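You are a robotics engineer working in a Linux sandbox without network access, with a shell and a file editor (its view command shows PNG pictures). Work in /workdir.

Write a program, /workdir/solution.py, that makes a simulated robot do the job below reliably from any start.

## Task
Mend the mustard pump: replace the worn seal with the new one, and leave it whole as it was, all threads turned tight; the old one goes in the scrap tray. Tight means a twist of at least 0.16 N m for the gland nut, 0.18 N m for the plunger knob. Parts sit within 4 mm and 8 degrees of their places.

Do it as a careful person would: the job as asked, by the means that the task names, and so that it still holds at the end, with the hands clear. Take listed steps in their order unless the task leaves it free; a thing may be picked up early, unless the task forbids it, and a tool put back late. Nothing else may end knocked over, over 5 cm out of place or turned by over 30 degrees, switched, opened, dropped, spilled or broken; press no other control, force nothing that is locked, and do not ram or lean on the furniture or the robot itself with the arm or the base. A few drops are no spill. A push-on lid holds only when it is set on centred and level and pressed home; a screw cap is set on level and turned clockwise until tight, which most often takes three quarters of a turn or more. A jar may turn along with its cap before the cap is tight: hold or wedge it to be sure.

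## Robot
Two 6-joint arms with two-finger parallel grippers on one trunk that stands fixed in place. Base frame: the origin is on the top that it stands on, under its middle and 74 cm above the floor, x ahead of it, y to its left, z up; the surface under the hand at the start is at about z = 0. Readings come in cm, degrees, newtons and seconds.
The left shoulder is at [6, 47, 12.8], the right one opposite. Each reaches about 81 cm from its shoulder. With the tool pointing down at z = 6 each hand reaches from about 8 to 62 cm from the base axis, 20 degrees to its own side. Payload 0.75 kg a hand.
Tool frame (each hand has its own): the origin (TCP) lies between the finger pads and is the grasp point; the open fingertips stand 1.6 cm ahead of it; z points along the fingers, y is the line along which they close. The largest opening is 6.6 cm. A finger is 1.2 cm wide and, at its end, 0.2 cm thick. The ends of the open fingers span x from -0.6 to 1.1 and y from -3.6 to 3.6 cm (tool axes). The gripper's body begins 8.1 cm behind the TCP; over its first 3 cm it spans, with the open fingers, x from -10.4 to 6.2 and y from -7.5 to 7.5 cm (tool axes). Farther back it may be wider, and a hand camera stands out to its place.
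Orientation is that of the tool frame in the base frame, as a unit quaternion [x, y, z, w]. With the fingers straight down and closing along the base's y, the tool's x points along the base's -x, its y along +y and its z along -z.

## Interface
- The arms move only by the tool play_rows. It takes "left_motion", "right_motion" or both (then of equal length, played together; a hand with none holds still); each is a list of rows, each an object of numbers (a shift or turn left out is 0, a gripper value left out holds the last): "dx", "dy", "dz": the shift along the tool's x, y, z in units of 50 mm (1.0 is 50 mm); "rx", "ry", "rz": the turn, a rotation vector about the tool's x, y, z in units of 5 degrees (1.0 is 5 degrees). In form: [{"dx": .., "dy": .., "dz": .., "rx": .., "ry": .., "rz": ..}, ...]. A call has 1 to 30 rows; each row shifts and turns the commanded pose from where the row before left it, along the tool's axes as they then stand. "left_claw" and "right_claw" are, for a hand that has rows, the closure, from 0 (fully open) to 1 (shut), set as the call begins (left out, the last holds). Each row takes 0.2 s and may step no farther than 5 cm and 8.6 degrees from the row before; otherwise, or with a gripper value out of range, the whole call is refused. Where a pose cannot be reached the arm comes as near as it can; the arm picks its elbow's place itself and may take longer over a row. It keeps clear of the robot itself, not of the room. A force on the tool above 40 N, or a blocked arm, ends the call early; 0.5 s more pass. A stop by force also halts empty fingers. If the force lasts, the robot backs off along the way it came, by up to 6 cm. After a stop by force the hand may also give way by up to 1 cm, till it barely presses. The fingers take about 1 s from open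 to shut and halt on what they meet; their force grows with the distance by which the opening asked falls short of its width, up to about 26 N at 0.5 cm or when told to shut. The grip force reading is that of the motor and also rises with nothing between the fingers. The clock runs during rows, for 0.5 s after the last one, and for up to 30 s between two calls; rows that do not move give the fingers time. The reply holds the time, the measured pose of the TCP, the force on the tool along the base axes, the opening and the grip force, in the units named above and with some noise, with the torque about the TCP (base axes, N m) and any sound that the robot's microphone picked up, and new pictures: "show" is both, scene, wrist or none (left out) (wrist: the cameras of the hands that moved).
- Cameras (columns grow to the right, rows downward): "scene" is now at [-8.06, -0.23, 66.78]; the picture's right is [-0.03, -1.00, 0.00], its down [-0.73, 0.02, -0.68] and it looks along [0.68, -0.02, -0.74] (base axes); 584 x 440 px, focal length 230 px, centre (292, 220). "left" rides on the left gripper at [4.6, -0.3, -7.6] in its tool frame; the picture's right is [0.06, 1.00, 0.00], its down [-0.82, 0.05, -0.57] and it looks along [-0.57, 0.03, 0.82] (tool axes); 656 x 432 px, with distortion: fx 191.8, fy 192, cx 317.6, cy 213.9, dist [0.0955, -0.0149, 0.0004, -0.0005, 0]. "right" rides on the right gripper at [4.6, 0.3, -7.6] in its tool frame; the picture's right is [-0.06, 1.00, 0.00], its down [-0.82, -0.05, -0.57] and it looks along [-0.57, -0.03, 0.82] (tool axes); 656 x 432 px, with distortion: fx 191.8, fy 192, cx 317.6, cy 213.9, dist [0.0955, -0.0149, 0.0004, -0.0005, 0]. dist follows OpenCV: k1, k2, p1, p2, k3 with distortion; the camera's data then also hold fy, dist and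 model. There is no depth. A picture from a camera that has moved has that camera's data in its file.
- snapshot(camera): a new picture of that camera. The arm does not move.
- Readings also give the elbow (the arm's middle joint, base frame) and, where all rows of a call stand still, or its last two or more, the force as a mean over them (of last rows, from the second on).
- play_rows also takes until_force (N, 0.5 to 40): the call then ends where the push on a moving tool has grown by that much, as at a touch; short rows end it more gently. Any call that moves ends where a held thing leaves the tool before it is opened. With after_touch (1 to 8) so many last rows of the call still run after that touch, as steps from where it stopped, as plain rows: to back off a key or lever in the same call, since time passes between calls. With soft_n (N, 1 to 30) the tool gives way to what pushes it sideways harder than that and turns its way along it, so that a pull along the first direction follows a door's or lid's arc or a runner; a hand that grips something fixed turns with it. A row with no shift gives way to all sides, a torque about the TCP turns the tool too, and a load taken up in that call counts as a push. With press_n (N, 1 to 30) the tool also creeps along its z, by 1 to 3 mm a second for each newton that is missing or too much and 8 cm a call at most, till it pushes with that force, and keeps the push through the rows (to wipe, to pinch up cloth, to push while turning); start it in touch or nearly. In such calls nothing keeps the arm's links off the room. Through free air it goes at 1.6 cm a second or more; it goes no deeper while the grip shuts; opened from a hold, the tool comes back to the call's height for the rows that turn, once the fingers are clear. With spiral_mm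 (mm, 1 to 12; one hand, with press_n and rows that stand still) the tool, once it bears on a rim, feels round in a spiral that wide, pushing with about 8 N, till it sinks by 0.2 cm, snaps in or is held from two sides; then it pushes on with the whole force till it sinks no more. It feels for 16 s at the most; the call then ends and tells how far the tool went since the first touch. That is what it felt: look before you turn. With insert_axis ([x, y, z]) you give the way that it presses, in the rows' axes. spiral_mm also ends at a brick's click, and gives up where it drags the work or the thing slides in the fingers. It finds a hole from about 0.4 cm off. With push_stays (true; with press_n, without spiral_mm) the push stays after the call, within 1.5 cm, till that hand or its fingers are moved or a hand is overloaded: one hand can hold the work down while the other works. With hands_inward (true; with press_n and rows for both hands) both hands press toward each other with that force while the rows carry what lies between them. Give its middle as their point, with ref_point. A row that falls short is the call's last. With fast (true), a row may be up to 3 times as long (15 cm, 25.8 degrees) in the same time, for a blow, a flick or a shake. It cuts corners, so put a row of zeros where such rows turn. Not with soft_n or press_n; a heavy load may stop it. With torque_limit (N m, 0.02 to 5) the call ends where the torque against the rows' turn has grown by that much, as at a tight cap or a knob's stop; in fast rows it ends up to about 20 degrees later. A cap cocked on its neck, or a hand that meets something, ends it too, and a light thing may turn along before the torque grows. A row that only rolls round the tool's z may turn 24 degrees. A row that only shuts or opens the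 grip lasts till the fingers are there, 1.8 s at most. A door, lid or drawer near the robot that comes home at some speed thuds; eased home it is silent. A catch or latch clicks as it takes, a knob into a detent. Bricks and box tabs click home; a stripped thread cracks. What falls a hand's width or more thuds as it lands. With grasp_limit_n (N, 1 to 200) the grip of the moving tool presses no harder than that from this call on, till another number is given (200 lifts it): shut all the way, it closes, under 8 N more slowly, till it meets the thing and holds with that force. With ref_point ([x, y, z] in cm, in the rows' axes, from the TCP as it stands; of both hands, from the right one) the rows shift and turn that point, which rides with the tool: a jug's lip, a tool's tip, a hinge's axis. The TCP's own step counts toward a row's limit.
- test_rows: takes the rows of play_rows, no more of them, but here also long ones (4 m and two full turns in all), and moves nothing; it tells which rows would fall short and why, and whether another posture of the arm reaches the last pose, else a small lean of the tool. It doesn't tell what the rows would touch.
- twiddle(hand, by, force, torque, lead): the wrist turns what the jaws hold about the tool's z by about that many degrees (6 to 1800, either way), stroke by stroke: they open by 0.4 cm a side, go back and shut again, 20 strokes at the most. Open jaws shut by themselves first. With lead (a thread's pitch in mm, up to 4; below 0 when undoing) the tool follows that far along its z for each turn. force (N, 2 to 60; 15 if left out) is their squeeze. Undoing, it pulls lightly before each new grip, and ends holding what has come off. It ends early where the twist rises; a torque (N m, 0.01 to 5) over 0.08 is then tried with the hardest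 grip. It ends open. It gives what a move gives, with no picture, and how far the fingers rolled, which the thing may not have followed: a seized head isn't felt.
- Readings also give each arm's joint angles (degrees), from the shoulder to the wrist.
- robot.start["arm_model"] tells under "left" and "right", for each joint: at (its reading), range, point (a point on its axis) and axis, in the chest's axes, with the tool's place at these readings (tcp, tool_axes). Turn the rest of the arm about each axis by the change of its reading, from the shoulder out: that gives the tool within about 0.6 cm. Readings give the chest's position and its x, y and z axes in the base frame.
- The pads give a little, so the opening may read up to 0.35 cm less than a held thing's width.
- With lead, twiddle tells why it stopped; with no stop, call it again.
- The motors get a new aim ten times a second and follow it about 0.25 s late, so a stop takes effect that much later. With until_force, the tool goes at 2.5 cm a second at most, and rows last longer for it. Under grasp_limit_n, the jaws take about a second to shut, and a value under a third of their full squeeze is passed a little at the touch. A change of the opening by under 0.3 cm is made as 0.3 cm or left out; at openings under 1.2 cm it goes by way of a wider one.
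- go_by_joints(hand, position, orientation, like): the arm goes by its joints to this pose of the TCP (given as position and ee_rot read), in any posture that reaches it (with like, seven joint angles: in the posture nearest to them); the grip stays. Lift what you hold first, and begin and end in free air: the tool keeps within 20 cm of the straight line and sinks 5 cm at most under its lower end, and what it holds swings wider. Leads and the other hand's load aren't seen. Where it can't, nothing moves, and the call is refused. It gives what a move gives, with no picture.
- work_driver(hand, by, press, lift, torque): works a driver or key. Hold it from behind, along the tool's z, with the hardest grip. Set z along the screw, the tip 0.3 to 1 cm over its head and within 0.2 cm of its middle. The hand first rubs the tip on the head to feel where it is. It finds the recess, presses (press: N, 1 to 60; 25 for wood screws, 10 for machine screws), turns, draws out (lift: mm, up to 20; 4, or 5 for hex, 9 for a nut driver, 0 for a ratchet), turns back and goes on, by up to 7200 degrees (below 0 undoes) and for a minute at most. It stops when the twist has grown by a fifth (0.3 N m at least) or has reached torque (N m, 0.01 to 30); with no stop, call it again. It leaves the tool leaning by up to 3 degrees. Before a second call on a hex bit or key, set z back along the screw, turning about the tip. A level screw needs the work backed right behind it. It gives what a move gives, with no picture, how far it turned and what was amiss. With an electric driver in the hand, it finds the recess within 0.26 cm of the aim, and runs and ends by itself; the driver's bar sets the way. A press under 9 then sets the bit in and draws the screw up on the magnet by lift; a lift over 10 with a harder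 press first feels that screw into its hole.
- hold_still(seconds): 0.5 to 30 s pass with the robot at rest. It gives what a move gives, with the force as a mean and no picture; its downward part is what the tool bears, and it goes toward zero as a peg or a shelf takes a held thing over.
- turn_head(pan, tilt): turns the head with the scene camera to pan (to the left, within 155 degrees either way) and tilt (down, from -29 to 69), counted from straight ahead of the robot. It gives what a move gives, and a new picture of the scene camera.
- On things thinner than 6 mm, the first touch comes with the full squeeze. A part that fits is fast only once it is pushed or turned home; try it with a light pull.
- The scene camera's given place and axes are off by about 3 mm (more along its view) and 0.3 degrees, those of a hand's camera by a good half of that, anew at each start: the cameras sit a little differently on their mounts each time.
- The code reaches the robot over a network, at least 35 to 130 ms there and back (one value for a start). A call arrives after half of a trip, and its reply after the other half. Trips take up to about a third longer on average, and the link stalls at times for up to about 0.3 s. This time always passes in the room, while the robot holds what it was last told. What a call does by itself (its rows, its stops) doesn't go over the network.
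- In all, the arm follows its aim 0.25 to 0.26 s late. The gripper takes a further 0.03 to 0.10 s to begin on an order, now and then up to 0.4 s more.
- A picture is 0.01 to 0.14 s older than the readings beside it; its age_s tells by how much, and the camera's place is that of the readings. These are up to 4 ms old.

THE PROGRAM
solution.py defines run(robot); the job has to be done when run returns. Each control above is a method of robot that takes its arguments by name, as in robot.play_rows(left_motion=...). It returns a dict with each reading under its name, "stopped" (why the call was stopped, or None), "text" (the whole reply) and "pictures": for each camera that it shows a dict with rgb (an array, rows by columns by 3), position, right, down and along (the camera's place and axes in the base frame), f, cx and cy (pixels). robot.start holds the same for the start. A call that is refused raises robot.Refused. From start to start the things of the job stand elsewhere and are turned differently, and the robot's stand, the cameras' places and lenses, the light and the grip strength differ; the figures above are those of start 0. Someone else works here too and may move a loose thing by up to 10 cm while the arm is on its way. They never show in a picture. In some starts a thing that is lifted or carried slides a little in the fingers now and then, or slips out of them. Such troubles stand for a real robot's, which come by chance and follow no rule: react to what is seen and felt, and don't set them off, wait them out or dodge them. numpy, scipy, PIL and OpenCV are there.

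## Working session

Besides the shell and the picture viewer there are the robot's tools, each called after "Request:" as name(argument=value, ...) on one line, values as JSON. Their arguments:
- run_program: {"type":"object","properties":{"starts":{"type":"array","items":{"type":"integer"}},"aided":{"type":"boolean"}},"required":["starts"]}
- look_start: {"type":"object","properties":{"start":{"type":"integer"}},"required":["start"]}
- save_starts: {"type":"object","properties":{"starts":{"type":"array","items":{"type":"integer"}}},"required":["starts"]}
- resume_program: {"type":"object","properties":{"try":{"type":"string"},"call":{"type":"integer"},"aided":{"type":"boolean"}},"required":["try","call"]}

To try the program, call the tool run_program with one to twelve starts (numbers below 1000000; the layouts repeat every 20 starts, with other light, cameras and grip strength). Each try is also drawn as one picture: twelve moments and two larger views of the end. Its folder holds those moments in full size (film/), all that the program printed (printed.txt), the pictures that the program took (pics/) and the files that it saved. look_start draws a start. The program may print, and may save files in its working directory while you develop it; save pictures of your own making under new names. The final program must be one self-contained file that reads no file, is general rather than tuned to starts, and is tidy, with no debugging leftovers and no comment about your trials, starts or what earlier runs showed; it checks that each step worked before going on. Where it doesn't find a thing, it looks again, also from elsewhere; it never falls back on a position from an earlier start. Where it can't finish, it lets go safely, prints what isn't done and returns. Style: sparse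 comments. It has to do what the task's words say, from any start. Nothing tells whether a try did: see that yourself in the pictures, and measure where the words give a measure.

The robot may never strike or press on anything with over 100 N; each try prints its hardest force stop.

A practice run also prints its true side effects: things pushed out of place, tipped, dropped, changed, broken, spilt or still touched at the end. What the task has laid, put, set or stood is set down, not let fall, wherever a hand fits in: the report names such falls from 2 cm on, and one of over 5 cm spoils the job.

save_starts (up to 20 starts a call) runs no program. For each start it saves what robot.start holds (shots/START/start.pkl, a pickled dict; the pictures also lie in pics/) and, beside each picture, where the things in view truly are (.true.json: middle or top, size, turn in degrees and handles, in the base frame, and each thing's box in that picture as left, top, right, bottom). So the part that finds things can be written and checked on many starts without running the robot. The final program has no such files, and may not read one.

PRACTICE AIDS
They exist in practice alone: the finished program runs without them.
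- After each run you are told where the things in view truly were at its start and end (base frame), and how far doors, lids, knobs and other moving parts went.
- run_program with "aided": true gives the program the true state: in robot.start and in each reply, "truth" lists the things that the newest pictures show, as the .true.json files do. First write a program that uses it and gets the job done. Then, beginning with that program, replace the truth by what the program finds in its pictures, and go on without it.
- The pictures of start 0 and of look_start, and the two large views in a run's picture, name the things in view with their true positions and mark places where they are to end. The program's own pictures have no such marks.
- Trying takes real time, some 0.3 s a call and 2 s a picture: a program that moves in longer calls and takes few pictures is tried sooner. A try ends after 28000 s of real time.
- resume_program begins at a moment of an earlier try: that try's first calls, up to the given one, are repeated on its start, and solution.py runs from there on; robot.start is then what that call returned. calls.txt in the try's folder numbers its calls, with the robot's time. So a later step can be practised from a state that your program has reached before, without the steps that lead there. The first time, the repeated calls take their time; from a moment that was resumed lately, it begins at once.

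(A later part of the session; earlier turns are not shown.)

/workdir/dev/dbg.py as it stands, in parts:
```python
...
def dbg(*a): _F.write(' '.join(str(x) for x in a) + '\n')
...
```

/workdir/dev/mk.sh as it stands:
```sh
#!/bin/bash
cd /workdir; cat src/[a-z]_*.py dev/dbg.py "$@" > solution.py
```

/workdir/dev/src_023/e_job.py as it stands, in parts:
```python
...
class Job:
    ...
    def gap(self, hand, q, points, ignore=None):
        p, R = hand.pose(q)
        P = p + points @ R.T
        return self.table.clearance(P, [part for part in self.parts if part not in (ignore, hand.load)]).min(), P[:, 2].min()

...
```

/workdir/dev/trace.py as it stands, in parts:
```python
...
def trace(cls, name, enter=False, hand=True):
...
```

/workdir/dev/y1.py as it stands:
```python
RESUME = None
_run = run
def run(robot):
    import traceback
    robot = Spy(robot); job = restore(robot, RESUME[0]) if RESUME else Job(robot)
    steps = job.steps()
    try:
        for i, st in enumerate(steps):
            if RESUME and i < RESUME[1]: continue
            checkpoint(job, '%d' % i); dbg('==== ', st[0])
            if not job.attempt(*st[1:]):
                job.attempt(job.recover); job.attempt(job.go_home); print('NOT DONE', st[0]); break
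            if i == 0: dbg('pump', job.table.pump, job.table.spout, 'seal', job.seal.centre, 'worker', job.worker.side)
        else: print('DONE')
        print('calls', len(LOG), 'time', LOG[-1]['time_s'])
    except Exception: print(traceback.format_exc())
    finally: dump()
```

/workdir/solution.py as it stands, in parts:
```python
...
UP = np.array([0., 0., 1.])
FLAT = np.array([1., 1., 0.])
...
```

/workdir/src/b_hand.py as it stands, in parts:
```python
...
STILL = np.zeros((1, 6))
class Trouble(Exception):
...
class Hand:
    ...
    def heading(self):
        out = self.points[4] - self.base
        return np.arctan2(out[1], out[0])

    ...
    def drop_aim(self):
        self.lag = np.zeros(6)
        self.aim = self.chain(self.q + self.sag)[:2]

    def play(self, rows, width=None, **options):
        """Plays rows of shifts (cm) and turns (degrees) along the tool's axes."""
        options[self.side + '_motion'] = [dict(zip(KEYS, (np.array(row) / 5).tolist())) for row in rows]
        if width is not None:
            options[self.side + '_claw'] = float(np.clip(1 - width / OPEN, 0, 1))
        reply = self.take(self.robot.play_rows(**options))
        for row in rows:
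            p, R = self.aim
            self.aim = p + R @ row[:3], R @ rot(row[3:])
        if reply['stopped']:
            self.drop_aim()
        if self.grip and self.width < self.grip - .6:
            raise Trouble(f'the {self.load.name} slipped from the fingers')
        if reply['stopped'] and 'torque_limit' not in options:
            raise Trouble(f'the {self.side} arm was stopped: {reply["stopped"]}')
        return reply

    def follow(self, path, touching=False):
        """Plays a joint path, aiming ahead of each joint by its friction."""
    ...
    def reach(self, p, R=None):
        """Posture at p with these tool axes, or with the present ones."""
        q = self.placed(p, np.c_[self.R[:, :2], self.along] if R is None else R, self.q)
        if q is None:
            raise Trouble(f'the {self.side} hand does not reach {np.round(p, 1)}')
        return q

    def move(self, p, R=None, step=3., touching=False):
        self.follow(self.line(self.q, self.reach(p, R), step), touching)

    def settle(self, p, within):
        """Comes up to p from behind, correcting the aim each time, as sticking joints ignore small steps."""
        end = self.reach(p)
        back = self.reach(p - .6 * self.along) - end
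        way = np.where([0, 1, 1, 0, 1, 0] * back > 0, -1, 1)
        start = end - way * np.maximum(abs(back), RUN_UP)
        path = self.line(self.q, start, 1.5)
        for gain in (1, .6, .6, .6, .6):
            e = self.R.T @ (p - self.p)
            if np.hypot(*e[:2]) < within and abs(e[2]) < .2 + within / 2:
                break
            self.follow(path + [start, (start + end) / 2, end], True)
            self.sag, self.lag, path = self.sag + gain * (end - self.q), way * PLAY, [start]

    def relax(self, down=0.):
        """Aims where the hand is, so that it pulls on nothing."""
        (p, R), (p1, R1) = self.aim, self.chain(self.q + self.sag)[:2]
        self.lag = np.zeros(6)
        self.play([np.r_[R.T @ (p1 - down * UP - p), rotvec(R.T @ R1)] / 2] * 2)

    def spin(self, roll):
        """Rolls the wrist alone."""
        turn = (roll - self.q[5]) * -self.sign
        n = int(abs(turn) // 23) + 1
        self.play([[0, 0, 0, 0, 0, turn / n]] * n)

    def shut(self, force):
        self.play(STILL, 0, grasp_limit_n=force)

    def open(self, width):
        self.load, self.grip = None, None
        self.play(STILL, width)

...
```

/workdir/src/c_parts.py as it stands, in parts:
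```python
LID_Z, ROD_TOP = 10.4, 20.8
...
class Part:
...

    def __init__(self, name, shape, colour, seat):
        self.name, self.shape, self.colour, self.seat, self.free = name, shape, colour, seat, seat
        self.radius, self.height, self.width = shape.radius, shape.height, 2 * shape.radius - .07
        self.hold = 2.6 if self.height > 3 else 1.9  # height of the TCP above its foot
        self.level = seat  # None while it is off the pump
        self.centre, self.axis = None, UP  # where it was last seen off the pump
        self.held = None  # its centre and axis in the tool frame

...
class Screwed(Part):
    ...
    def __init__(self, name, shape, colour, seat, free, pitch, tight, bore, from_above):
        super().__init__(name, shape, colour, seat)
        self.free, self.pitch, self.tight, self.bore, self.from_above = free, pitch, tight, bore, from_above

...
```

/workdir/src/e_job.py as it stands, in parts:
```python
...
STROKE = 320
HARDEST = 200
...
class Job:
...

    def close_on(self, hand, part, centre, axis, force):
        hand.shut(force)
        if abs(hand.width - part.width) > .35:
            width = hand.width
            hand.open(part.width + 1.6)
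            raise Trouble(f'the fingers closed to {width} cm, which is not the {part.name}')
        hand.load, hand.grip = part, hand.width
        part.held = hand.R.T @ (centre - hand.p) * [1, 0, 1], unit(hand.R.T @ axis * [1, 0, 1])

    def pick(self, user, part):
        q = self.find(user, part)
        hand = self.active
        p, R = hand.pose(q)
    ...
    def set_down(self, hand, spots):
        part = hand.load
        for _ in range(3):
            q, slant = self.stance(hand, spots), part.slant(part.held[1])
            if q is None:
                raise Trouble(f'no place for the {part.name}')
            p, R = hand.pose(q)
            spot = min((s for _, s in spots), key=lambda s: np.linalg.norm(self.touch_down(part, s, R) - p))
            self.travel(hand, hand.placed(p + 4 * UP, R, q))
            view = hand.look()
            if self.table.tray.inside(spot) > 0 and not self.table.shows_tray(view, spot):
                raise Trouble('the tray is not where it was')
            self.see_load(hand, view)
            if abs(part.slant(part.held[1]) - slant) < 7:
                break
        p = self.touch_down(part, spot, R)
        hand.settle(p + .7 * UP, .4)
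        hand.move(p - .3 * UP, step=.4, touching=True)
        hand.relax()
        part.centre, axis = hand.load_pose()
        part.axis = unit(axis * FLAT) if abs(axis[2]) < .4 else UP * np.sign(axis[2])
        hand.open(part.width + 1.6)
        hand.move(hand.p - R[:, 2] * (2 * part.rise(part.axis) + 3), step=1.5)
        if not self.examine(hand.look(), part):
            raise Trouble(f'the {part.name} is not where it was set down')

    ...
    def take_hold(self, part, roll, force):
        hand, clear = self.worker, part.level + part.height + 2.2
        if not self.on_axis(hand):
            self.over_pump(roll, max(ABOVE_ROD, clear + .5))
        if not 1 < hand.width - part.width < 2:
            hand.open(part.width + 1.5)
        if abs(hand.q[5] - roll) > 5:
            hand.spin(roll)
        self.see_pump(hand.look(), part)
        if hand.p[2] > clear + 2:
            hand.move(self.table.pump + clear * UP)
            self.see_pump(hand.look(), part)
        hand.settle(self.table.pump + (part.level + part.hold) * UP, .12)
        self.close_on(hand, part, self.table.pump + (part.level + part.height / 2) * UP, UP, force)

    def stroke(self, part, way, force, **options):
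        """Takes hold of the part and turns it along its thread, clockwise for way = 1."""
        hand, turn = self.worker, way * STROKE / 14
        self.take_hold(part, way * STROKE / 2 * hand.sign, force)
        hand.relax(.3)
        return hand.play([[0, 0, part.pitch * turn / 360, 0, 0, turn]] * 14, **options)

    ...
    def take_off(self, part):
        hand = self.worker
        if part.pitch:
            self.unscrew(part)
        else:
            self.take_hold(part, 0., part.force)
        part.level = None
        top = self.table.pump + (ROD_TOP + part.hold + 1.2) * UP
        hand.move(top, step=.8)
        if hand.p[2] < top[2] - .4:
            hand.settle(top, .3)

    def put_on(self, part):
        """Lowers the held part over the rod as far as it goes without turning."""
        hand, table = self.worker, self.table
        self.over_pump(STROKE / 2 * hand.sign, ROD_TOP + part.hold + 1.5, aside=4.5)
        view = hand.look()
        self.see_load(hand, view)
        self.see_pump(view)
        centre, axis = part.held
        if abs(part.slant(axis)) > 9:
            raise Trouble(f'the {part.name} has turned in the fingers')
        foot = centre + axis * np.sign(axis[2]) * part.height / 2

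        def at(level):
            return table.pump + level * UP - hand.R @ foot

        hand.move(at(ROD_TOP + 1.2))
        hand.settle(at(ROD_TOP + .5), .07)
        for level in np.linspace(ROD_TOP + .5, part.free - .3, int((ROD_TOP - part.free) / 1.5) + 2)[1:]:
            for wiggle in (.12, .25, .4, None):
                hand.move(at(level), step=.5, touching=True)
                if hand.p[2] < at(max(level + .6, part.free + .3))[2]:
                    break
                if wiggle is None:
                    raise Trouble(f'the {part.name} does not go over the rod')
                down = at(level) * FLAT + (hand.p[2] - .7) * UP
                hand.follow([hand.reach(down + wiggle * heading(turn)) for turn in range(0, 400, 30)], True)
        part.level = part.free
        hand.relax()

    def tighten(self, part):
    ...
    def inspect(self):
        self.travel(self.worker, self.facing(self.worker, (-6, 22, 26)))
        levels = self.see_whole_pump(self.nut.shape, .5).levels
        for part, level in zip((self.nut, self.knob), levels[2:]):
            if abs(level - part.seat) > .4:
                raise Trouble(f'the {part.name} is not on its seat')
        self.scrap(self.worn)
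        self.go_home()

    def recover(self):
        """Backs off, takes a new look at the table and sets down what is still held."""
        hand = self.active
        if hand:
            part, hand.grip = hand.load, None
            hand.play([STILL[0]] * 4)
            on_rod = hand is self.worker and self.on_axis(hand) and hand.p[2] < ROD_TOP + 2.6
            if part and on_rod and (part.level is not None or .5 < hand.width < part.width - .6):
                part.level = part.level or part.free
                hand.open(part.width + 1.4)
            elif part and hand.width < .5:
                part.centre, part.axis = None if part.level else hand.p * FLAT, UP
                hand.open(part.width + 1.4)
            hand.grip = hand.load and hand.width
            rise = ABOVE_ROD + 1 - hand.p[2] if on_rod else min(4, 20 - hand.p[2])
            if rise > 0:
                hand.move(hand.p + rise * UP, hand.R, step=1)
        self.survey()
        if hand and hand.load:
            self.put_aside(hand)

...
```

```bash
cd /workdir && python3 - <<'E'
def sub(p, pairs):
    s=open(p).read()
    for a,b in pairs:
        assert s.count(a)==1,(p,a,s.count(a))
        s=s.replace(a,b)
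    open(p,'w').write(s)
sub('src/b_hand.py',[
("""        if reply['stopped']:
            self.drop_aim()
        if self.grip and self.width < self.grip - .6:
            raise Trouble(f'the {self.load.name} slipped from the fingers')
        if reply['stopped'] and 'torque_limit' not in options:
""","""        if reply['stopped'] or 'spiral_mm' in options:
            self.drop_aim()
        if self.grip and self.width < .72 * self.grip:
            raise Trouble(f'the {self.load.name} slipped from the fingers')
        if reply['stopped'] and not {'torque_limit', 'spiral_mm'} & set(options):
"""),
("def settle(self, p, within):","def settle(self, p, across, deep=.26):"),
("if np.hypot(*e[:2]) < within and abs(e[2]) < .2 + within / 2:","if np.hypot(*e[:2]) < across and abs(e[2]) < deep:"),
("""    def spin(self, roll):""","""    def feel(self):
        \"\"\"Presses down and circles until what it holds sinks no more.\"\"\"
        self.play(STILL, press_n=5, spiral_mm=3, insert_axis=(-UP @ self.aim[1]).tolist())

    def spin(self, roll):"""),
])
sub('src/c_parts.py',[
("""    def __init__(self, name, shape, colour, seat):
        self.name,""","""    def __init__(self, name, shape, colour, seat):
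        self.name,"""),
])
sub('src/e_job.py',[
("""    def close_on(self, hand, part, centre, axis, force):
        hand.shut(force)
        if abs(hand.width - part.width) > .35:
            width = hand.width
            hand.open(part.width + 1.6)
            raise Trouble(f'the fingers closed to {width} cm, which is not the {part.name}')
        hand.load, hand.grip = part, hand.width
""","""    def close_on(self, hand, part, centre, axis, force):
        hand.shut(force)
        width, loose_on_rod = hand.width, part.level is not None and not part.pitch
        if not -.35 < width - part.width < (.12 if loose_on_rod else .35):
            if loose_on_rod and width > part.width:
                part.level += .2  # the fingers have caught what lies under it
            elif loose_on_rod:
                part.level, part.centre = None, self.table.pump + LID_Z * UP
            hand.open(part.width + 1.6)
            raise Trouble(f'the fingers closed to {width} cm, which is not the {part.name}')
        hand.load, hand.grip = part, width
"""),
("hand.settle(p + .7 * UP, .4)","hand.settle(p + .7 * UP, .4, .4)"),
("""        hand.settle(self.table.pump + (part.level + part.hold) * UP, .12)
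""","""        grip = self.table.pump + (part.level + part.hold) * UP
        if part.height > 1.5:
            hand.settle(grip, .12)
        else:
            hand.settle(grip + (part.height - .75) * UP, .2, .12)
            hand.relax()
"""),
("""        hand, turn = self.worker, way * STROKE / 14
""","""        hand, rows = self.worker, 30 if way > 0 else 14
        turn = way * STROKE / rows
"""),
("0, 0, turn]] * 14, **options)","0, 0, turn]] * rows, **options)"),
("hand.settle(top, .3)","hand.settle(top, .3, .35)"),
("""        hand.move(at(ROD_TOP + 1.2))
        hand.settle(at(ROD_TOP + .5), .07)
        for level in np.linspace(ROD_TOP + .5, part.free - .3, int((ROD_TOP - part.free) / 1.5) + 2)[1:]:
            for wiggle in (.12, .25, .4, None):
                hand.move(at(level), step=.5, touching=True)
                if hand.p[2] < at(max(level + .6, part.free + .3))[2]:
                    break
                if wiggle is None:
                    raise Trouble(f'the {part.name} does not go over the rod')
                down = at(level) * FLAT + (hand.p[2] - .7) * UP
                hand.follow([hand.reach(down + wiggle * heading(turn)) for turn in range(0, 400, 30)], True)
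        part.level = part.free
        hand.relax()
""","""        def gap():
            return hand.p[2] - at(part.free)[2]

        hand.move(at(ROD_TOP + 1.2))
        hand.shut(HARDEST)
        hand.settle(at(ROD_TOP + .5), .07)
        while gap() > .4:
            before = gap()
            goal = max(before - 1.4, -.3)
            hand.move(at(part.free + goal), step=.5, touching=True)
            if gap() > max(goal + .6, .4):
                hand.feel()
                if gap() > max(before - .3, .55):
                    raise Trouble(f'the {part.name} does not go over the rod')
                if gap() < .55:
                    break
        part.level = part.free
        hand.relax()
"""),
("if abs(level - part.seat) > .4:","if level > part.seat + .35:"),
(".5 < hand.width < part.width - .6)",".5 < hand.width < .72 * part.width)"),
])
E
grep -n "settle" src/*.py; dev/mk.sh dev/trace.py dev/y1.py; python3 -c "import ast;ast.parse(open('/workdir/solution.py').read())"
```

```text
src/b_hand.py:171:    def settle(self, p, across, deep=.26):
src/e_job.py:300:        hand.settle(p, .15)
src/e_job.py:354:        hand.settle(p + .7 * UP, .4, .4)
src/e_job.py:395:            hand.settle(grip, .12)
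src/e_job.py:397:            hand.settle(grip + (part.height - .75) * UP, .2, .12)
src/e_job.py:434:            hand.settle(top, .3, .35)
src/e_job.py:456:        hand.settle(at(ROD_TOP + .5), .07)
```

```bash
cd /workdir && python3 - <<'E'
p='src/e_job.py'; s=open(p).read()
a="(.12 if loose_on_rod else .35)"; assert a in s
s=s.replace(a,"(.12 if loose_on_rod and part is self.bush else .35)")
open(p,'w').write(s)
E
cat > dev/sub.py <<'E'
def sub(p, pairs):
    s=open(p).read()
    for a,b in pairs:
        assert s.count(a)==1,(p,a,s.count(a))
        s=s.replace(a,b)
    open(p,'w').write(s)
E
cat >> dev/trace.py <<'E'
trace(Hand, 'feel')
E
cat > dev/sum.sh <<'E'
#!/bin/bash
# short digest of a run
for d in "$@"; do echo "######## $d"; cat runs/$d/printed.txt | cut -c1-200; grep -E "^====|!!|   ! |feel|tighten|worker|cal " runs/$d/dbg.txt | grep -v "^ *!! \(install\|remove\|scrap\|take_off\|fetch\|pick\|set_down\)" | cut -c1-170; done
E
chmod +x dev/sum.sh; dev/mk.sh dev/trace.py dev/y1.py
```

```text
(no output)
```

Request:
run_program(starts=[0,5,6,11], aided=true)

```text
start 0: the program ran to its end; ended at 1705 s after 438 calls; force stops 5, the hardest at 50 N; side effects: none; picture: runs/031_start0/film.png
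truly, at the start (base frame, cm): new seal middle [36.1, -32.2, 0.5], turned -52.0 degrees; return spring middle [29.5, -3.0, 17.3], turned -90.0 degrees; gland nut middle [29.5, -3.0, 13.4], turned -90.0 degrees; plunger knob middle [29.5, -3.0, 20.4], turned -90.0 degrees; scrap tray top [26.5, 25.0, 0.4], turned -90.0 degrees; mustard pump middle [27.3, -3.0, 10.4], turned -90.0 degrees; peg board middle [26.5, -27.0, 0.8], turned -90.0 degrees; leaflet middle [60.4, -23.6, 13.3], turned -98.0 degrees; scrap tray middle [26.5, 25.0, 1.3], turned -90.0 degrees
truly, at the end (base frame, cm): new seal middle [36.1, -32.2, 0.5], turned -52.0 degrees; return spring middle [26.4, -5.6, 17.3], turned 16.0 degrees; gland nut middle [26.6, -5.7, 13.4], turned -64.0 degrees; plunger knob middle [19.4, -15.9, 1.1], turned -64.0 degrees; scrap tray top [26.5, 25.0, 0.4], turned -90.0 degrees; peg board middle [26.5, -27.0, 0.8], turned -90.0 degrees; scrap tray middle [26.5, 25.0, 1.3], turned -90.0 degrees
Trouble: the spring slipped from the fingers
Trouble: the right arm was stopped: stopped in row 30 (right hand): the force on the tool passed its limit at 50 N (the readings are from after the stop); the commanded pose is now the measured one
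Trouble: the spring is not to be found
Trouble: the right arm was stopped: stopped in row 1 (right hand): the force on the tool passed its limit at 44 N (the readings are from after the stop); the commanded pose is now the measured one
Trouble: the right arm was stopped: stopped in row 22 (right hand): the force on the tool passed its limit at 40 N (the readings are from after the stop); the commanded pose is now the measured one
Trouble: the right arm was stopped: stopped in row 20 (right hand): the force on the tool passed its limit at 48 N (the readings are from after the stop); the commanded pose is now the measured one
Trouble: the right arm was stopped: stopped in row 10 (right hand): the force on the tool passed its limit at 46 N (the readings are from after the stop); the commanded pose is now the measured one
NOT DONE taking off the spring
calls 439 time 1704.6

start 5: the program ran to its end; ended at 546 s after 187 calls; force stops 6, the hardest at 58 N; side effects: none; picture: runs/031_start5/film.png
truly, at the start (base frame, cm): new seal middle [20.4, -27.4, 1.3], turned -35.0 degrees; return spring middle [29.5, -8.0, 17.3], turned -90.0 degrees; gland nut middle [29.5, -8.0, 13.4], turned -90.0 degrees; plunger knob middle [29.5, -8.0, 20.4], turned -90.0 degrees; scrap tray top [26.5, 20.0, 0.4], turned -90.0 degrees; mustard pump middle [27.3, -8.0, 10.4], turned -90.0 degrees; leaflet middle [45.0, -39.1, 13.3], turned -88.0 degrees; peg board middle [22.6, -30.3, 0.8], turned -80.0 degrees; scrap tray middle [26.5, 20.0, 1.3], turned -90.0 degrees
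truly, at the end (base frame, cm): new seal middle [20.4, -27.4, 1.3], turned -35.0 degrees; return spring middle [29.4, -7.9, 17.3], turned -88.0 degrees; gland nut middle [29.5, -8.0, 13.4], turned -90.0 degrees; plunger knob middle [13.6, -16.0, 1.1], turned -28.0 degrees; scrap tray top [26.5, 20.0, 0.4], turned -90.0 degrees; leaflet middle [45.0, -39.1, 13.3], turned -88.0 degrees; peg board middle [22.6, -30.3, 0.8], turned -80.0 degrees; scrap tray middle [26.5, 20.0, 1.3], turned -90.0 degrees
Trouble: the spring slipped from the fingers
Trouble: the right arm was stopped: stopped in row 11 (right hand): the force on the tool passed its limit at 40 N (the readings are from after the stop); the commanded pose is now the measured one
Trouble: the right arm was stopped: stopped in row 16 (right hand): the force on the tool passed its limit at 40 N (the readings are from after the stop); the commanded pose is now the measured one
Trouble: the right arm was stopped: stopped in row 16 (right hand): the force on the tool passed its limit at 40 N (the readings are from after the stop); the commanded pose is now the measured one
Trouble: the right arm was stopped: stopped in row 16 (right hand): the force on the tool passed its limit at 58 N (the readings are from after the stop); the commanded pose is now the measured one
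Trouble: the right arm was stopped: stopped in row 16 (right hand): the force on the tool passed its limit at 47 N (the readings are from after the stop); the commanded pose is now the measured one
Trouble: the right arm was stopped: stopped in row 16 (right hand): the force on the tool passed its limit at 52 N (the readings are from after the stop); the commanded pose is now the measured one
NOT DONE taking off the spring
calls 188 time 545.6

start 6: the program ran to its end; ended at 866 s after 458 calls; force stops 0; side effects: none; picture: runs/031_start6/film.png
truly, at the start (base frame, cm): new seal middle [34.7, -3.4, 0.5], turned -117.0 degrees; return spring middle [24.5, 2.0, 17.3], turned -90.0 degrees; gland nut middle [24.5, 2.0, 13.4], turned -90.0 degrees; plunger knob middle [24.5, 2.0, 20.4], turned -90.0 degrees; scrap tray top [21.5, 30.0, 0.4], turned -90.0 degrees; mustard pump middle [22.3, 2.0, 10.4], turned -90.0 degrees; scrap tray middle [21.5, 30.0, 1.3], turned -90.0 degrees; leaflet middle [52.2, -29.9, 13.3], turned -105.0 degrees; peg board middle [21.5, -22.0, 0.8], turned -90.0 degrees
truly, at the end (base frame, cm): return spring middle [24.6, 1.8, 17.3], turned -16.0 degrees; gland nut middle [24.4, 1.9, 13.4], turned -75.0 degrees; plunger knob middle [24.4, 1.9, 20.4], turned -103.0 degrees; worn seal middle [20.7, 30.0, 0.9], turned -17.0 degrees; scrap tray top [21.5, 30.0, 0.4], turned -90.0 degrees; scrap tray middle [21.5, 30.0, 1.3], turned -90.0 degrees; leaflet middle [52.2, -29.9, 13.3], turned -105.0 degrees; peg board middle [21.5, -22.0, 0.8], turned -90.0 degrees
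DONE
calls 459 time 866.5

start 11: the program ran to its end; ended at 973 s after 473 calls; force stops 0; side effects: none; picture: runs/031_start11/film.png
truly, at the start (base frame, cm): new seal middle [5.2, -16.3, 0.5], turned 119.0 degrees; return spring middle [29.5, -3.0, 17.3], turned -90.0 degrees; gland nut middle [29.5, -3.0, 13.4], turned -90.0 degrees; plunger knob middle [29.5, -3.0, 20.4], turned -90.0 degrees; scrap tray top [26.5, 25.0, 0.4], turned -90.0 degrees; mustard pump middle [27.3, -3.0, 10.4], turned -90.0 degrees; scrap tray middle [26.5, 25.0, 1.3], turned -90.0 degrees; peg board middle [26.5, -27.0, 0.8], turned -90.0 degrees
truly, at the end (base frame, cm): return spring middle [29.7, -3.0, 17.3], turned -174.0 degrees; gland nut middle [29.5, -3.1, 13.4], turned -62.0 degrees; plunger knob middle [29.5, -3.1, 20.4], turned -99.0 degrees; worn seal middle [26.6, 24.5, 0.9], turned -15.0 degrees; scrap tray top [26.5, 25.0, 0.4], turned -90.0 degrees; peg board middle [26.5, -27.0, 0.8], turned -90.0 degrees; scrap tray middle [26.5, 25.0, 1.3], turned -90.0 degrees; leaflet middle [59.7, -32.2, 13.3], turned -73.0 degrees
DONE
calls 474 time 972.9
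```

```bash
cd /workdir; cut -c1-240 runs/031_start0/dbg.txt | sed -n '/taking off the spring/,$p' | head -90;  cut -c1-240 runs/031_start5/dbg.txt | sed -n '/taking off the spring/,$p' | head -60
```

```text
====  taking off the spring
> remove (spring)
 > take_off (spring)
  90 t178 open(3.55) ->  p [29.49 -3.02 23.43] r 0 w 3.58 Fz 0.6 Tz 0.02
  91 t179 see_pump(view91) -> Fit([29.64 -3.35 -0.03] tilt [-0.2   0.14] lv [10.4 11.5] share [0.96 0.97]) [lv 15.30] T[29.5, -3.0, 17.3]/0/-90.0
  93 t181 see_pump(view93) -> Fit([29.63 -3.32 -0.01] tilt [-0.25  0.02] lv [10.4 11.5] share [0.92 1.  ]) [lv 15.30] T[29.5, -3.0, 17.3]/0/-90.0
  96 t186 close_on([29.57 -3.31 17.25], [0. 0. 1.], 10) ->  [held [0.05 0.   0.63] 0] T[29.5, -3.0, 17.4]/0/-90.0 p [29.61 -3.27 17.88] r 0 w 2.1 Fz 2.8 Tz -0.01
 > set_down (right, [20])
  97 t188 stance([20]) -> [ 39.08  19.54 104.37  -1.08  56.2  -22.86] [held [0.05 0.   0.63] 0] T[29.5, -2.8, 21.6]/0/-78.0
   ! 98 play_rows stopped in row 4 (right hand): the held thing left the tool; the commanded pose is now the measured one stopped in row 4 (right hand): the held thing left the tool; the commanded pose is now the measured one
 !! set_down: the spring slipped from the fingers
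!! remove: the spring slipped from the fingers
> recover ()
 100 t196 open(3.45) ->  p [ 33.41 -12.22  24.45] r -11 w 3.5 Fz -1.7 Tz 0.0
 > survey ()
> remove (spring)
 > find (right, spring)
   104 t209 examine(view104) -> False s0.00 [at [ 33.43 -12.23   0.  ] [0. 0. 1.]] T[29.3, -2.9, 17.3]/0/-57.0
  104 t209 hover() ->  [at [ 33.43 -12.23   0.  ] [0. 0. 1.]] T[29.3, -2.9, 17.3]/0/-57.0
  > survey ()
   108 t233 open(3.65) ->  p [31.58  1.68 19.01] r 111 w 3.6 Fz -5.9 Tz -0.05
   109 t234 examine(view109) -> False s0.00 [at [31.19  1.44 12.35] [0. 0. 1.]] T[29.3, -2.9, 17.3]/0/-57.0
  109 t234 hover() ->  [at [31.19  1.44 12.35] [0. 0. 1.]] T[29.3, -2.9, 17.3]/0/-57.0
   114 t256 examine(view114) -> False s0.00 [at [24.48 -7.85  1.95] [0. 0. 1.]] T[29.3, -2.9, 17.3]/0/-57.0
  114 t256 hover() ->  [at [24.48 -7.85  1.95] [0. 0. 1.]] T[29.3, -2.9, 17.3]/0/-57.0
   116 t270 examine(view116) -> True s0.99 [at [ 25.42 -29.55   1.07] [-1. -0. -0.]] T[29.3, -2.9, 17.3]/0/-57.0
   118 t280 examine(view118) -> True s1.19 [at [ 28.71 -28.32   1.88] [-0.73  0.68 -0.  ]] T[29.3, -2.9, 17.3]/0/-57.0
   120 t290 examine(view120) -> True s1.02 [at [ 29.18 -28.54   1.79] [-0.17  0.99 -0.  ]] T[29.3, -2.9, 17.3]/0/-57.0
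   122 t298 examine(view122) -> True s1.31 [at [ 28.3  -29.83   1.99] [-0.87  0.5  -0.  ]] T[29.3, -2.9, 17.3]/0/-57.0
   125 t314 examine(view125) -> True s0.80 [at [ 28.97 -28.66   1.87] [0.03 1.   0.  ]] T[29.3, -2.9, 17.3]/0/-57.0
  125 t314 hover() ->  [at [ 28.97 -28.66   1.87] [0.03 1.   0.  ]] T[29.3, -2.9, 17.3]/0/-57.0
   128 t331 examine(view128) -> False s0.00 [at [22.98  8.16  1.95] [0. 0. 1.]] T[29.3, -2.9, 17.3]/0/-57.0
  128 t331 hover() ->  [at [22.98  8.16  1.95] [0. 0. 1.]] T[29.3, -2.9, 17.3]/0/-57.0
   133 t350 open(3.65) ->  p [12.92  5.63  9.06] r 51 w 3.67 Fz 3.1 Tz 0.01
   134 t351 examine(view134) -> False s0.00 [at [12.73  5.83  1.95] [0. 0. 1.]] T[29.0, -3.6, 17.3]/0/-1.0
  134 t351 hover() ->  [at [12.73  5.83  1.95] [0. 0. 1.]] T[29.0, -3.6, 17.3]/0/-1.0
   137 t368 examine(view137) -> False s0.00 [at [20.73 17.59  1.95] [0. 0. 1.]] T[29.0, -3.6, 17.3]/0/-1.0
  137 t368 hover() ->  [at [20.73 17.59  1.95] [0. 0. 1.]] T[29.0, -3.6, 17.3]/0/-1.0
   140 t387 examine(view140) -> False s0.00 [at [  8.71 -37.43   1.95] [0. 0. 1.]] T[29.0, -3.6, 17.3]/0/-1.0
  140 t387 hover() ->  [at [  8.71 -37.43   1.95] [0. 0. 1.]] T[29.0, -3.6, 17.3]/0/-1.0
   ! 143 play_rows stopped in row 30 (right hand): the force on the tool passed its limit at 50 N (the readings are from after the stop); the commanded pose is now the measured one stopped in row 30 (right hand): the force on the tool passe
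  !! hover: the right arm was stopped: stopped in row 30 (right hand): the force on the tool passed its limit at 50 N (the readings are from after the stop); the commanded pose is now the measured one
 !! find: the right arm was stopped: stopped in row 30 (right hand): the force on the tool passed its limit at 50 N (the readings are from after the stop); the commanded pose is now the measured one
!! remove: the right arm was stopped: stopped in row 30 (right hand): the force on the tool passed its limit at 50 N (the readings are from after the stop); the commanded pose is now the measured one
> recover ()
 > survey ()
> remove (spring)
 > find (right, spring)
   151 t430 open(3.65) ->  p [20.67 -8.35  9.54] r -125 w 3.55 Fz 2.3 Tz 0.14
   152 t431 examine(view152) -> False s0.00 [at [23.83 -7.19  1.95] [0. 0. 1.]] T[28.8, -3.7, 17.3]/0/-7.0
  152 t431 hover() ->  [at [23.83 -7.19  1.95] [0. 0. 1.]] T[28.8, -3.7, 17.3]/0/-7.0
  > survey ()
   157 t456 examine(view157) -> False s0.00 [at [30.63  0.5  12.35] [0. 0. 1.]] T[28.8, -3.7, 17.3]/0/-7.0
  157 t456 hover() ->  [at [30.63  0.5  12.35] [0. 0. 1.]] T[28.8, -3.7, 17.3]/0/-7.0
   161 t472 examine(view161) -> False s0.00 [at [22.23  8.92  1.95] [0. 0. 1.]] T[28.8, -3.7, 17.3]/0/-7.0
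  161 t472 hover() ->  [at [22.23  8.92  1.95] [0. 0. 1.]] T[28.8, -3.7, 17.3]/0/-7.0
   163 t482 examine(view163) -> False s0.00 [at [ 18.63 -24.45   1.95] [0. 0. 1.]] T[28.8, -3.7, 17.3]/0/-7.0
  163 t482 hover() ->  [at [ 18.63 -24.45   1.95] [0. 0. 1.]] T[28.8, -3.7, 17.3]/0/-7.0
   165 t488 examine(view165) -> False s0.00 [at [ 17.77 -27.75   1.95] [0. 0. 1.]] T[28.8, -3.7, 17.3]/0/-7.0
  165 t488 hover() ->  [at [ 17.77 -27.75   1.95] [0. 0. 1.]] T[28.8, -3.7, 17.3]/0/-7.0
   169 t503 examine(view169) -> False s0.00 [at [25.1  -8.75  1.95] [0. 0. 1.]] T[28.8, -3.7, 17.3]/0/-7.0
  169 t503 hover() ->  [at [25.1  -8.75  1.95] [0. 0. 1.]] T[28.8, -3.7, 17.3]/0/-7.0
   173 t530 examine(view173) -> False s0.00 [at [11.16  3.72  1.95] [0. 0. 1.]] T[28.8, -3.7, 17.3]/0/-7.0
  173 t530 hover() ->  [at [11.16  3.72  1.95] [0. 0. 1.]] T[28.8, -3.7, 17.3]/0/-7.0
   175 t543 examine(view175) -> False s0.00 [at [62.45 19.33  1.95] [0. 0. 1.]] T[28.8, -3.7, 17.3]/0/-7.0
  175 t543 hover() ->  [at [62.45 19.33  1.95] [0. 0. 1.]] T[28.8, -3.7, 17.3]/0/-7.0
   181 t567 examine(view181) -> False s0.00 [at [ 8.93 -5.16  1.95] [0. 0. 1.]] T[28.8, -3.7, 17.3]/0/-7.0
  181 t567 hover() ->  [at [ 8.93 -5.16  1.95] [0. 0. 1.]] T[28.8, -3.7, 17.3]/0/-7.0
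   184 t587 examine(view184) -> False s0.00 [at [  9.13 -11.54   1.95] [0. 0. 1.]] T[28.8, -3.7, 17.3]/0/-7.0
  184 t587 hover() ->  [at [  9.13 -11.54   1.95] [0. 0. 1.]] T[28.8, -3.7, 17.3]/0/-7.0
   186 t597 examine(view186) -> False s0.00 [at [  5.51 -10.5    1.95] [0. 0. 1.]] T[28.8, -3.7, 17.3]/0/-7.0
  186 t597 hover() ->  [at [  5.51 -10.5    1.95] [0. 0. 1.]] T[28.8, -3.7, 17.3]/0/-7.0
   195 t629 examine(view195) -> True s1.24 [at [ 23.72 -27.52   1.08] [-0.04 -1.    0.  ]] T[28.8, -3.7, 17.3]/0/-7.0
   198 t649 examine(view198) -> True s1.24 [at [ 24.85 -27.51   1.08] [-1.   -0.05  0.  ]] T[28.8, -3.7, 17.3]/0/-7.0
   200 t656 examine(view200) -> True s1.24 [at [ 28.74 -27.4    1.83] [-0.55  0.84 -0.  ]] T[28.8, -3.7, 17.3]/0/-7.0
   202 t666 examine(view202) -> True s0.98 [at [ 28.63 -28.56   1.81] [-0.98  0.17 -0.  ]] T[28.8, -3.7, 17.3]/0/-7.0
   205 t680 examine(view205) -> True s0.88 [at [ 28.47 -28.55   1.86] [-0.06  1.   -0.  ]] T[28.8, -3.7, 17.3]/0/-7.0
  205 t680 hover() ->  [at [ 28.47 -28.55   1.86] [-0.06  1.   -0.  ]] T[28.8, -3.7, 17.3]/0/-7.0
   208 t699 examine(view208) -> False s0.00 [at [31.53  0.65 12.35] [0. 0. 1.]] T[28.8, -3.7, 17.3]/0/-7.0
  208 t699 hover() ->  [at [31.53  0.65 12.35] [0. 0. 1.]] T[28.8, -3.7, 17.3]/0/-7.0
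   215 t730 examine(view215) -> False s0.00 [at [  9.8  -14.38   1.95] [0. 0. 1.]] T[28.8, -3.7, 17.3]/0/-7.0
  215 t730 hover() ->  [at [  9.8  -14.38   1.95] [0. 0. 1.]] T[28.8, -3.7, 17.3]/0/-7.0
   218 t751 examine(view218) -> False s0.00 [at [-0.46 24.09  1.95] [0. 0. 1.]] T[28.8, -3.7, 17.3]/0/-7.0
  218 t751 hover() ->  [at [-0.46 24.09  1.95] [0. 0. 1.]] T[28.8, -3.7, 17.3]/0/-7.0
   222 t764 examine(view222) -> False s0.00 [at [52.41 33.87  1.95] [0. 0. 1.]] T[28.8, -3.7, 17.3]/0/-7.0
  222 t764 hover() ->  [at [52.41 33.87  1.95] [0. 0. 1.]] T[28.8, -3.7, 17.3]/0/-7.0
   224 t771 examine(view224) -> False s0.00 [at [43.11 39.57  1.95] [0. 0. 1.]] T[28.8, -3.7, 17.3]/0/-7.0
  224 t771 hover() ->  [at [43.11 39.57  1.95] [0. 0. 1.]] T[28.8, -3.7, 17.3]/0/-7.0
   229 t789 examine(view229) -> False s0.00 [at [ 17.41 -25.13   1.95] [0. 0. 1.]] T[28.8, -3.7, 17.3]/0/-7.0
  229 t789 hover() ->  [at [ 17.41 -25.13   1.95] [0. 0. 1.]] T[28.8, -3.7, 17.3]/0/-7.0
====  taking off the spring
> remove (spring)
 > take_off (spring)
  88 t176 open(3.55) ->  p [28.89 -7.26 23.53] r -0 w 3.59 Fz -0.5 Tz 0.01
  89 t177 see_pump(view89) -> Fit([29.09 -7.68 -0.04] tilt [-0.39  0.15] lv [10.4 11.5] share [0.92 0.97]) [lv 15.30] T[29.5, -8.0, 17.3]/0/-90.0
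  91 t179 see_pump(view91) -> Fit([29.06 -7.7  -0.05] tilt [-0.42  0.13] lv [10.4 11.5] share [0.9 1. ]) [lv 15.30] T[29.5, -8.0, 17.3]/0/-90.0
  94 t184 close_on([28.96 -7.67 17.25], [0. 0. 1.], 10) ->  [held [-0.01 -0.    0.64] 0] T[29.4, -8.0, 17.3]/0/-87.0 p [28.89 -7.64 17.89] r -1 w 2.07 Fz 2.2 Tz -0.01
   ! 95 play_rows stopped in row 9 (right hand): the held thing left the tool; the commanded pose is now the measured one stopped in row 9 (right hand): the held thing left the tool; the commanded pose is now the measured one
 !! take_off: the spring slipped from the fingers
!! remove: the spring slipped from the fingers
> recover ()
 97 t190 open(3.45) ->  p [28.97 -7.61 24.59] r -1 w 3.51 Fz -2.0 Tz 0.0
 > survey ()
> remove (spring)
 > find (right, spring)
  99 t195 hover() ->  [at [28.97 -7.61  0.  ] [0. 0. 1.]] T[29.4, -7.9, 17.3]/0/-88.0
  > survey ()
   102 t205 open(3.65) ->  p [20.74 20.2   8.98] r -30 w 3.59 Fz 1.1 Tz -0.04
   103 t206 examine(view103) -> False s0.00 [at [20.58 20.44  1.95] [0. 0. 1.]] T[29.4, -7.9, 17.3]/0/-88.0
  103 t206 hover() ->  [at [20.58 20.44  1.95] [0. 0. 1.]] T[29.4, -7.9, 17.3]/0/-88.0
   108 t225 examine(view108) -> False s0.00 [at [ -2.29 -10.73   1.95] [0. 0. 1.]] T[29.4, -7.9, 17.3]/0/-88.0
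  108 t225 hover() ->  [at [ -2.29 -10.73   1.95] [0. 0. 1.]] T[29.4, -7.9, 17.3]/0/-88.0
   114 t256 examine(view114) -> False s0.00 [at [30.3   6.68  1.95] [0. 0. 1.]] T[29.4, -7.9, 17.3]/0/-88.0
  114 t256 hover() ->  [at [30.3   6.68  1.95] [0. 0. 1.]] T[29.4, -7.9, 17.3]/0/-88.0
   116 t266 examine(view116) -> False s0.00 [at [65.43 24.04  1.95] [0. 0. 1.]] T[29.4, -7.9, 17.3]/0/-88.0
  116 t266 hover() ->  [at [65.43 24.04  1.95] [0. 0. 1.]] T[29.4, -7.9, 17.3]/0/-88.0
   121 t290 examine(view121) -> False s0.00 [at [25.75 -5.01 12.35] [0. 0. 1.]] T[29.4, -7.9, 17.3]/0/-88.0
  121 t290 hover() ->  [at [25.75 -5.01 12.35] [0. 0. 1.]] T[29.4, -7.9, 17.3]/0/-88.0
   124 t308 examine(view124) -> False s0.00 [at [  8.87 -10.1    1.95] [0. 0. 1.]] T[29.4, -7.9, 17.3]/0/-88.0
  124 t308 hover() ->  [at [  8.87 -10.1    1.95] [0. 0. 1.]] T[29.4, -7.9, 17.3]/0/-88.0
   126 t315 examine(view126) -> False s0.00 [at [  5.38 -15.24   1.95] [0. 0. 1.]] T[29.4, -7.9, 17.3]/0/-88.0
  126 t315 hover() ->  [at [  5.38 -15.24   1.95] [0. 0. 1.]] T[29.4, -7.9, 17.3]/0/-88.0
   131 t340 examine(view131) -> True s0.84 [at [ 25.04 -31.19   1.86] [-0.18  0.98  0.  ]] T[29.4, -7.9, 17.3]/0/-88.0
   133 t350 examine(view133) -> True s0.94 [at [ 24.34 -31.76   1.88] [-0.98 -0.2  -0.  ]] T[29.4, -7.9, 17.3]/0/-88.0
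   136 t363 examine(view136) -> True s0.85 [at [ 25.11 -31.16   1.86] [-0.19  0.98 -0.  ]] T[29.4, -7.9, 17.3]/0/-88.0
   139 t376 examine(view139) -> True s0.96 [at [ 24.35 -31.76   1.88] [0.97 0.23 0.  ]] T[29.4, -7.9, 17.3]/0/-88.0
   142 t389 examine(view142) -> True s0.90 [at [ 25.11 -31.19   1.86] [-0.18  0.98 -0.  ]] T[29.4, -7.9, 17.3]/0/-88.0
  142 t389 hover() ->  [at [ 25.11 -31.19   1.86] [-0.18  0.98 -0.  ]] T[29.4, -7.9, 17.3]/0/-88.0
   146 t410 examine(view146) -> False s0.00 [at [17.14 23.1   1.95] [0. 0. 1.]] T[29.4, -7.9, 17.3]/0/-88.0
  146 t410 hover() ->  [at [17.14 23.1   1.95] [0. 0. 1.]] T[29.4, -7.9, 17.3]/0/-88.0
   151 t429 examine(view151) -> True s0.87 [at [ 23.55 -27.86   1.84] [-0.99 -0.14 -0.  ]] T[29.4, -7.9, 17.3]/0/-88.0
   154 t447 examine(view154) -> True s0.75 [at [ 20.32 -28.53   1.77] [ 0.6 -0.8 -0. ]] T[29.4, -7.9, 17.3]/0/-88.0
   156 t456 examine(view156) -> True s0.84 [at [ 19.54 -27.9    1.77] [-0.37 -0.93 -0.  ]] T[29.4, -7.9, 17.3]/0/-88.0
   ! 158 play_rows stopped in row 11 (right hand): the force on the tool passed its limit at 40 N (the readings are from after the stop); the commanded pose is now the measured one stopped in row 11 (right hand): the force on the tool passe
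  !! hover: the right arm was stopped: stopped in row 11 (right hand): the force on the tool passed its limit at 40 N (the readings are from after the stop); the commanded pose is now the measured one
 !! find: the right arm was stopped: stopped in row 11 (right hand): the force on the tool passed its limit at 40 N (the readings are from after the stop); the commanded pose is now the measured one
!! remove: the right arm was stopped: stopped in row 11 (right hand): the force on the tool passed its limit at 40 N (the readings are from after the stop); the commanded pose is now the measured one
> recover ()
 > survey ()
> remove (spring)
 > find (right, spring)
   ! 163 play_rows stopped in row 16 (right hand): the force on the tool passed its limit at 40 N (the readings are from after the stop); the commanded pose is now the measured one stopped in row 16 (right hand): the force on the tool passe
  !! hover: the right arm was stopped: stopped in row 16 (right hand): the force on the tool passed its limit at 40 N (the readings are from after the stop); the commanded pose is now the measured one
 !! find: the right arm was stopped: stopped in row 16 (right hand): the force on the tool passed its limit at 40 N (the readings are from after the stop); the commanded pose is now the measured one
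!! remove: the right arm was stopped: stopped in row 16 (right hand): the force on the tool passed its limit at 40 N (the readings are from after the stop); the commanded pose is now the measured one
> recover ()
 > survey ()
> remove (spring)
 > find (right, spring)
   ! 168 play_rows stopped in row 16 (right hand): the force on the tool passed its limit at 40 N (the readings are from after the stop); the commanded pose is now the measured one stopped in row 16 (right hand): the force on the tool passe
```

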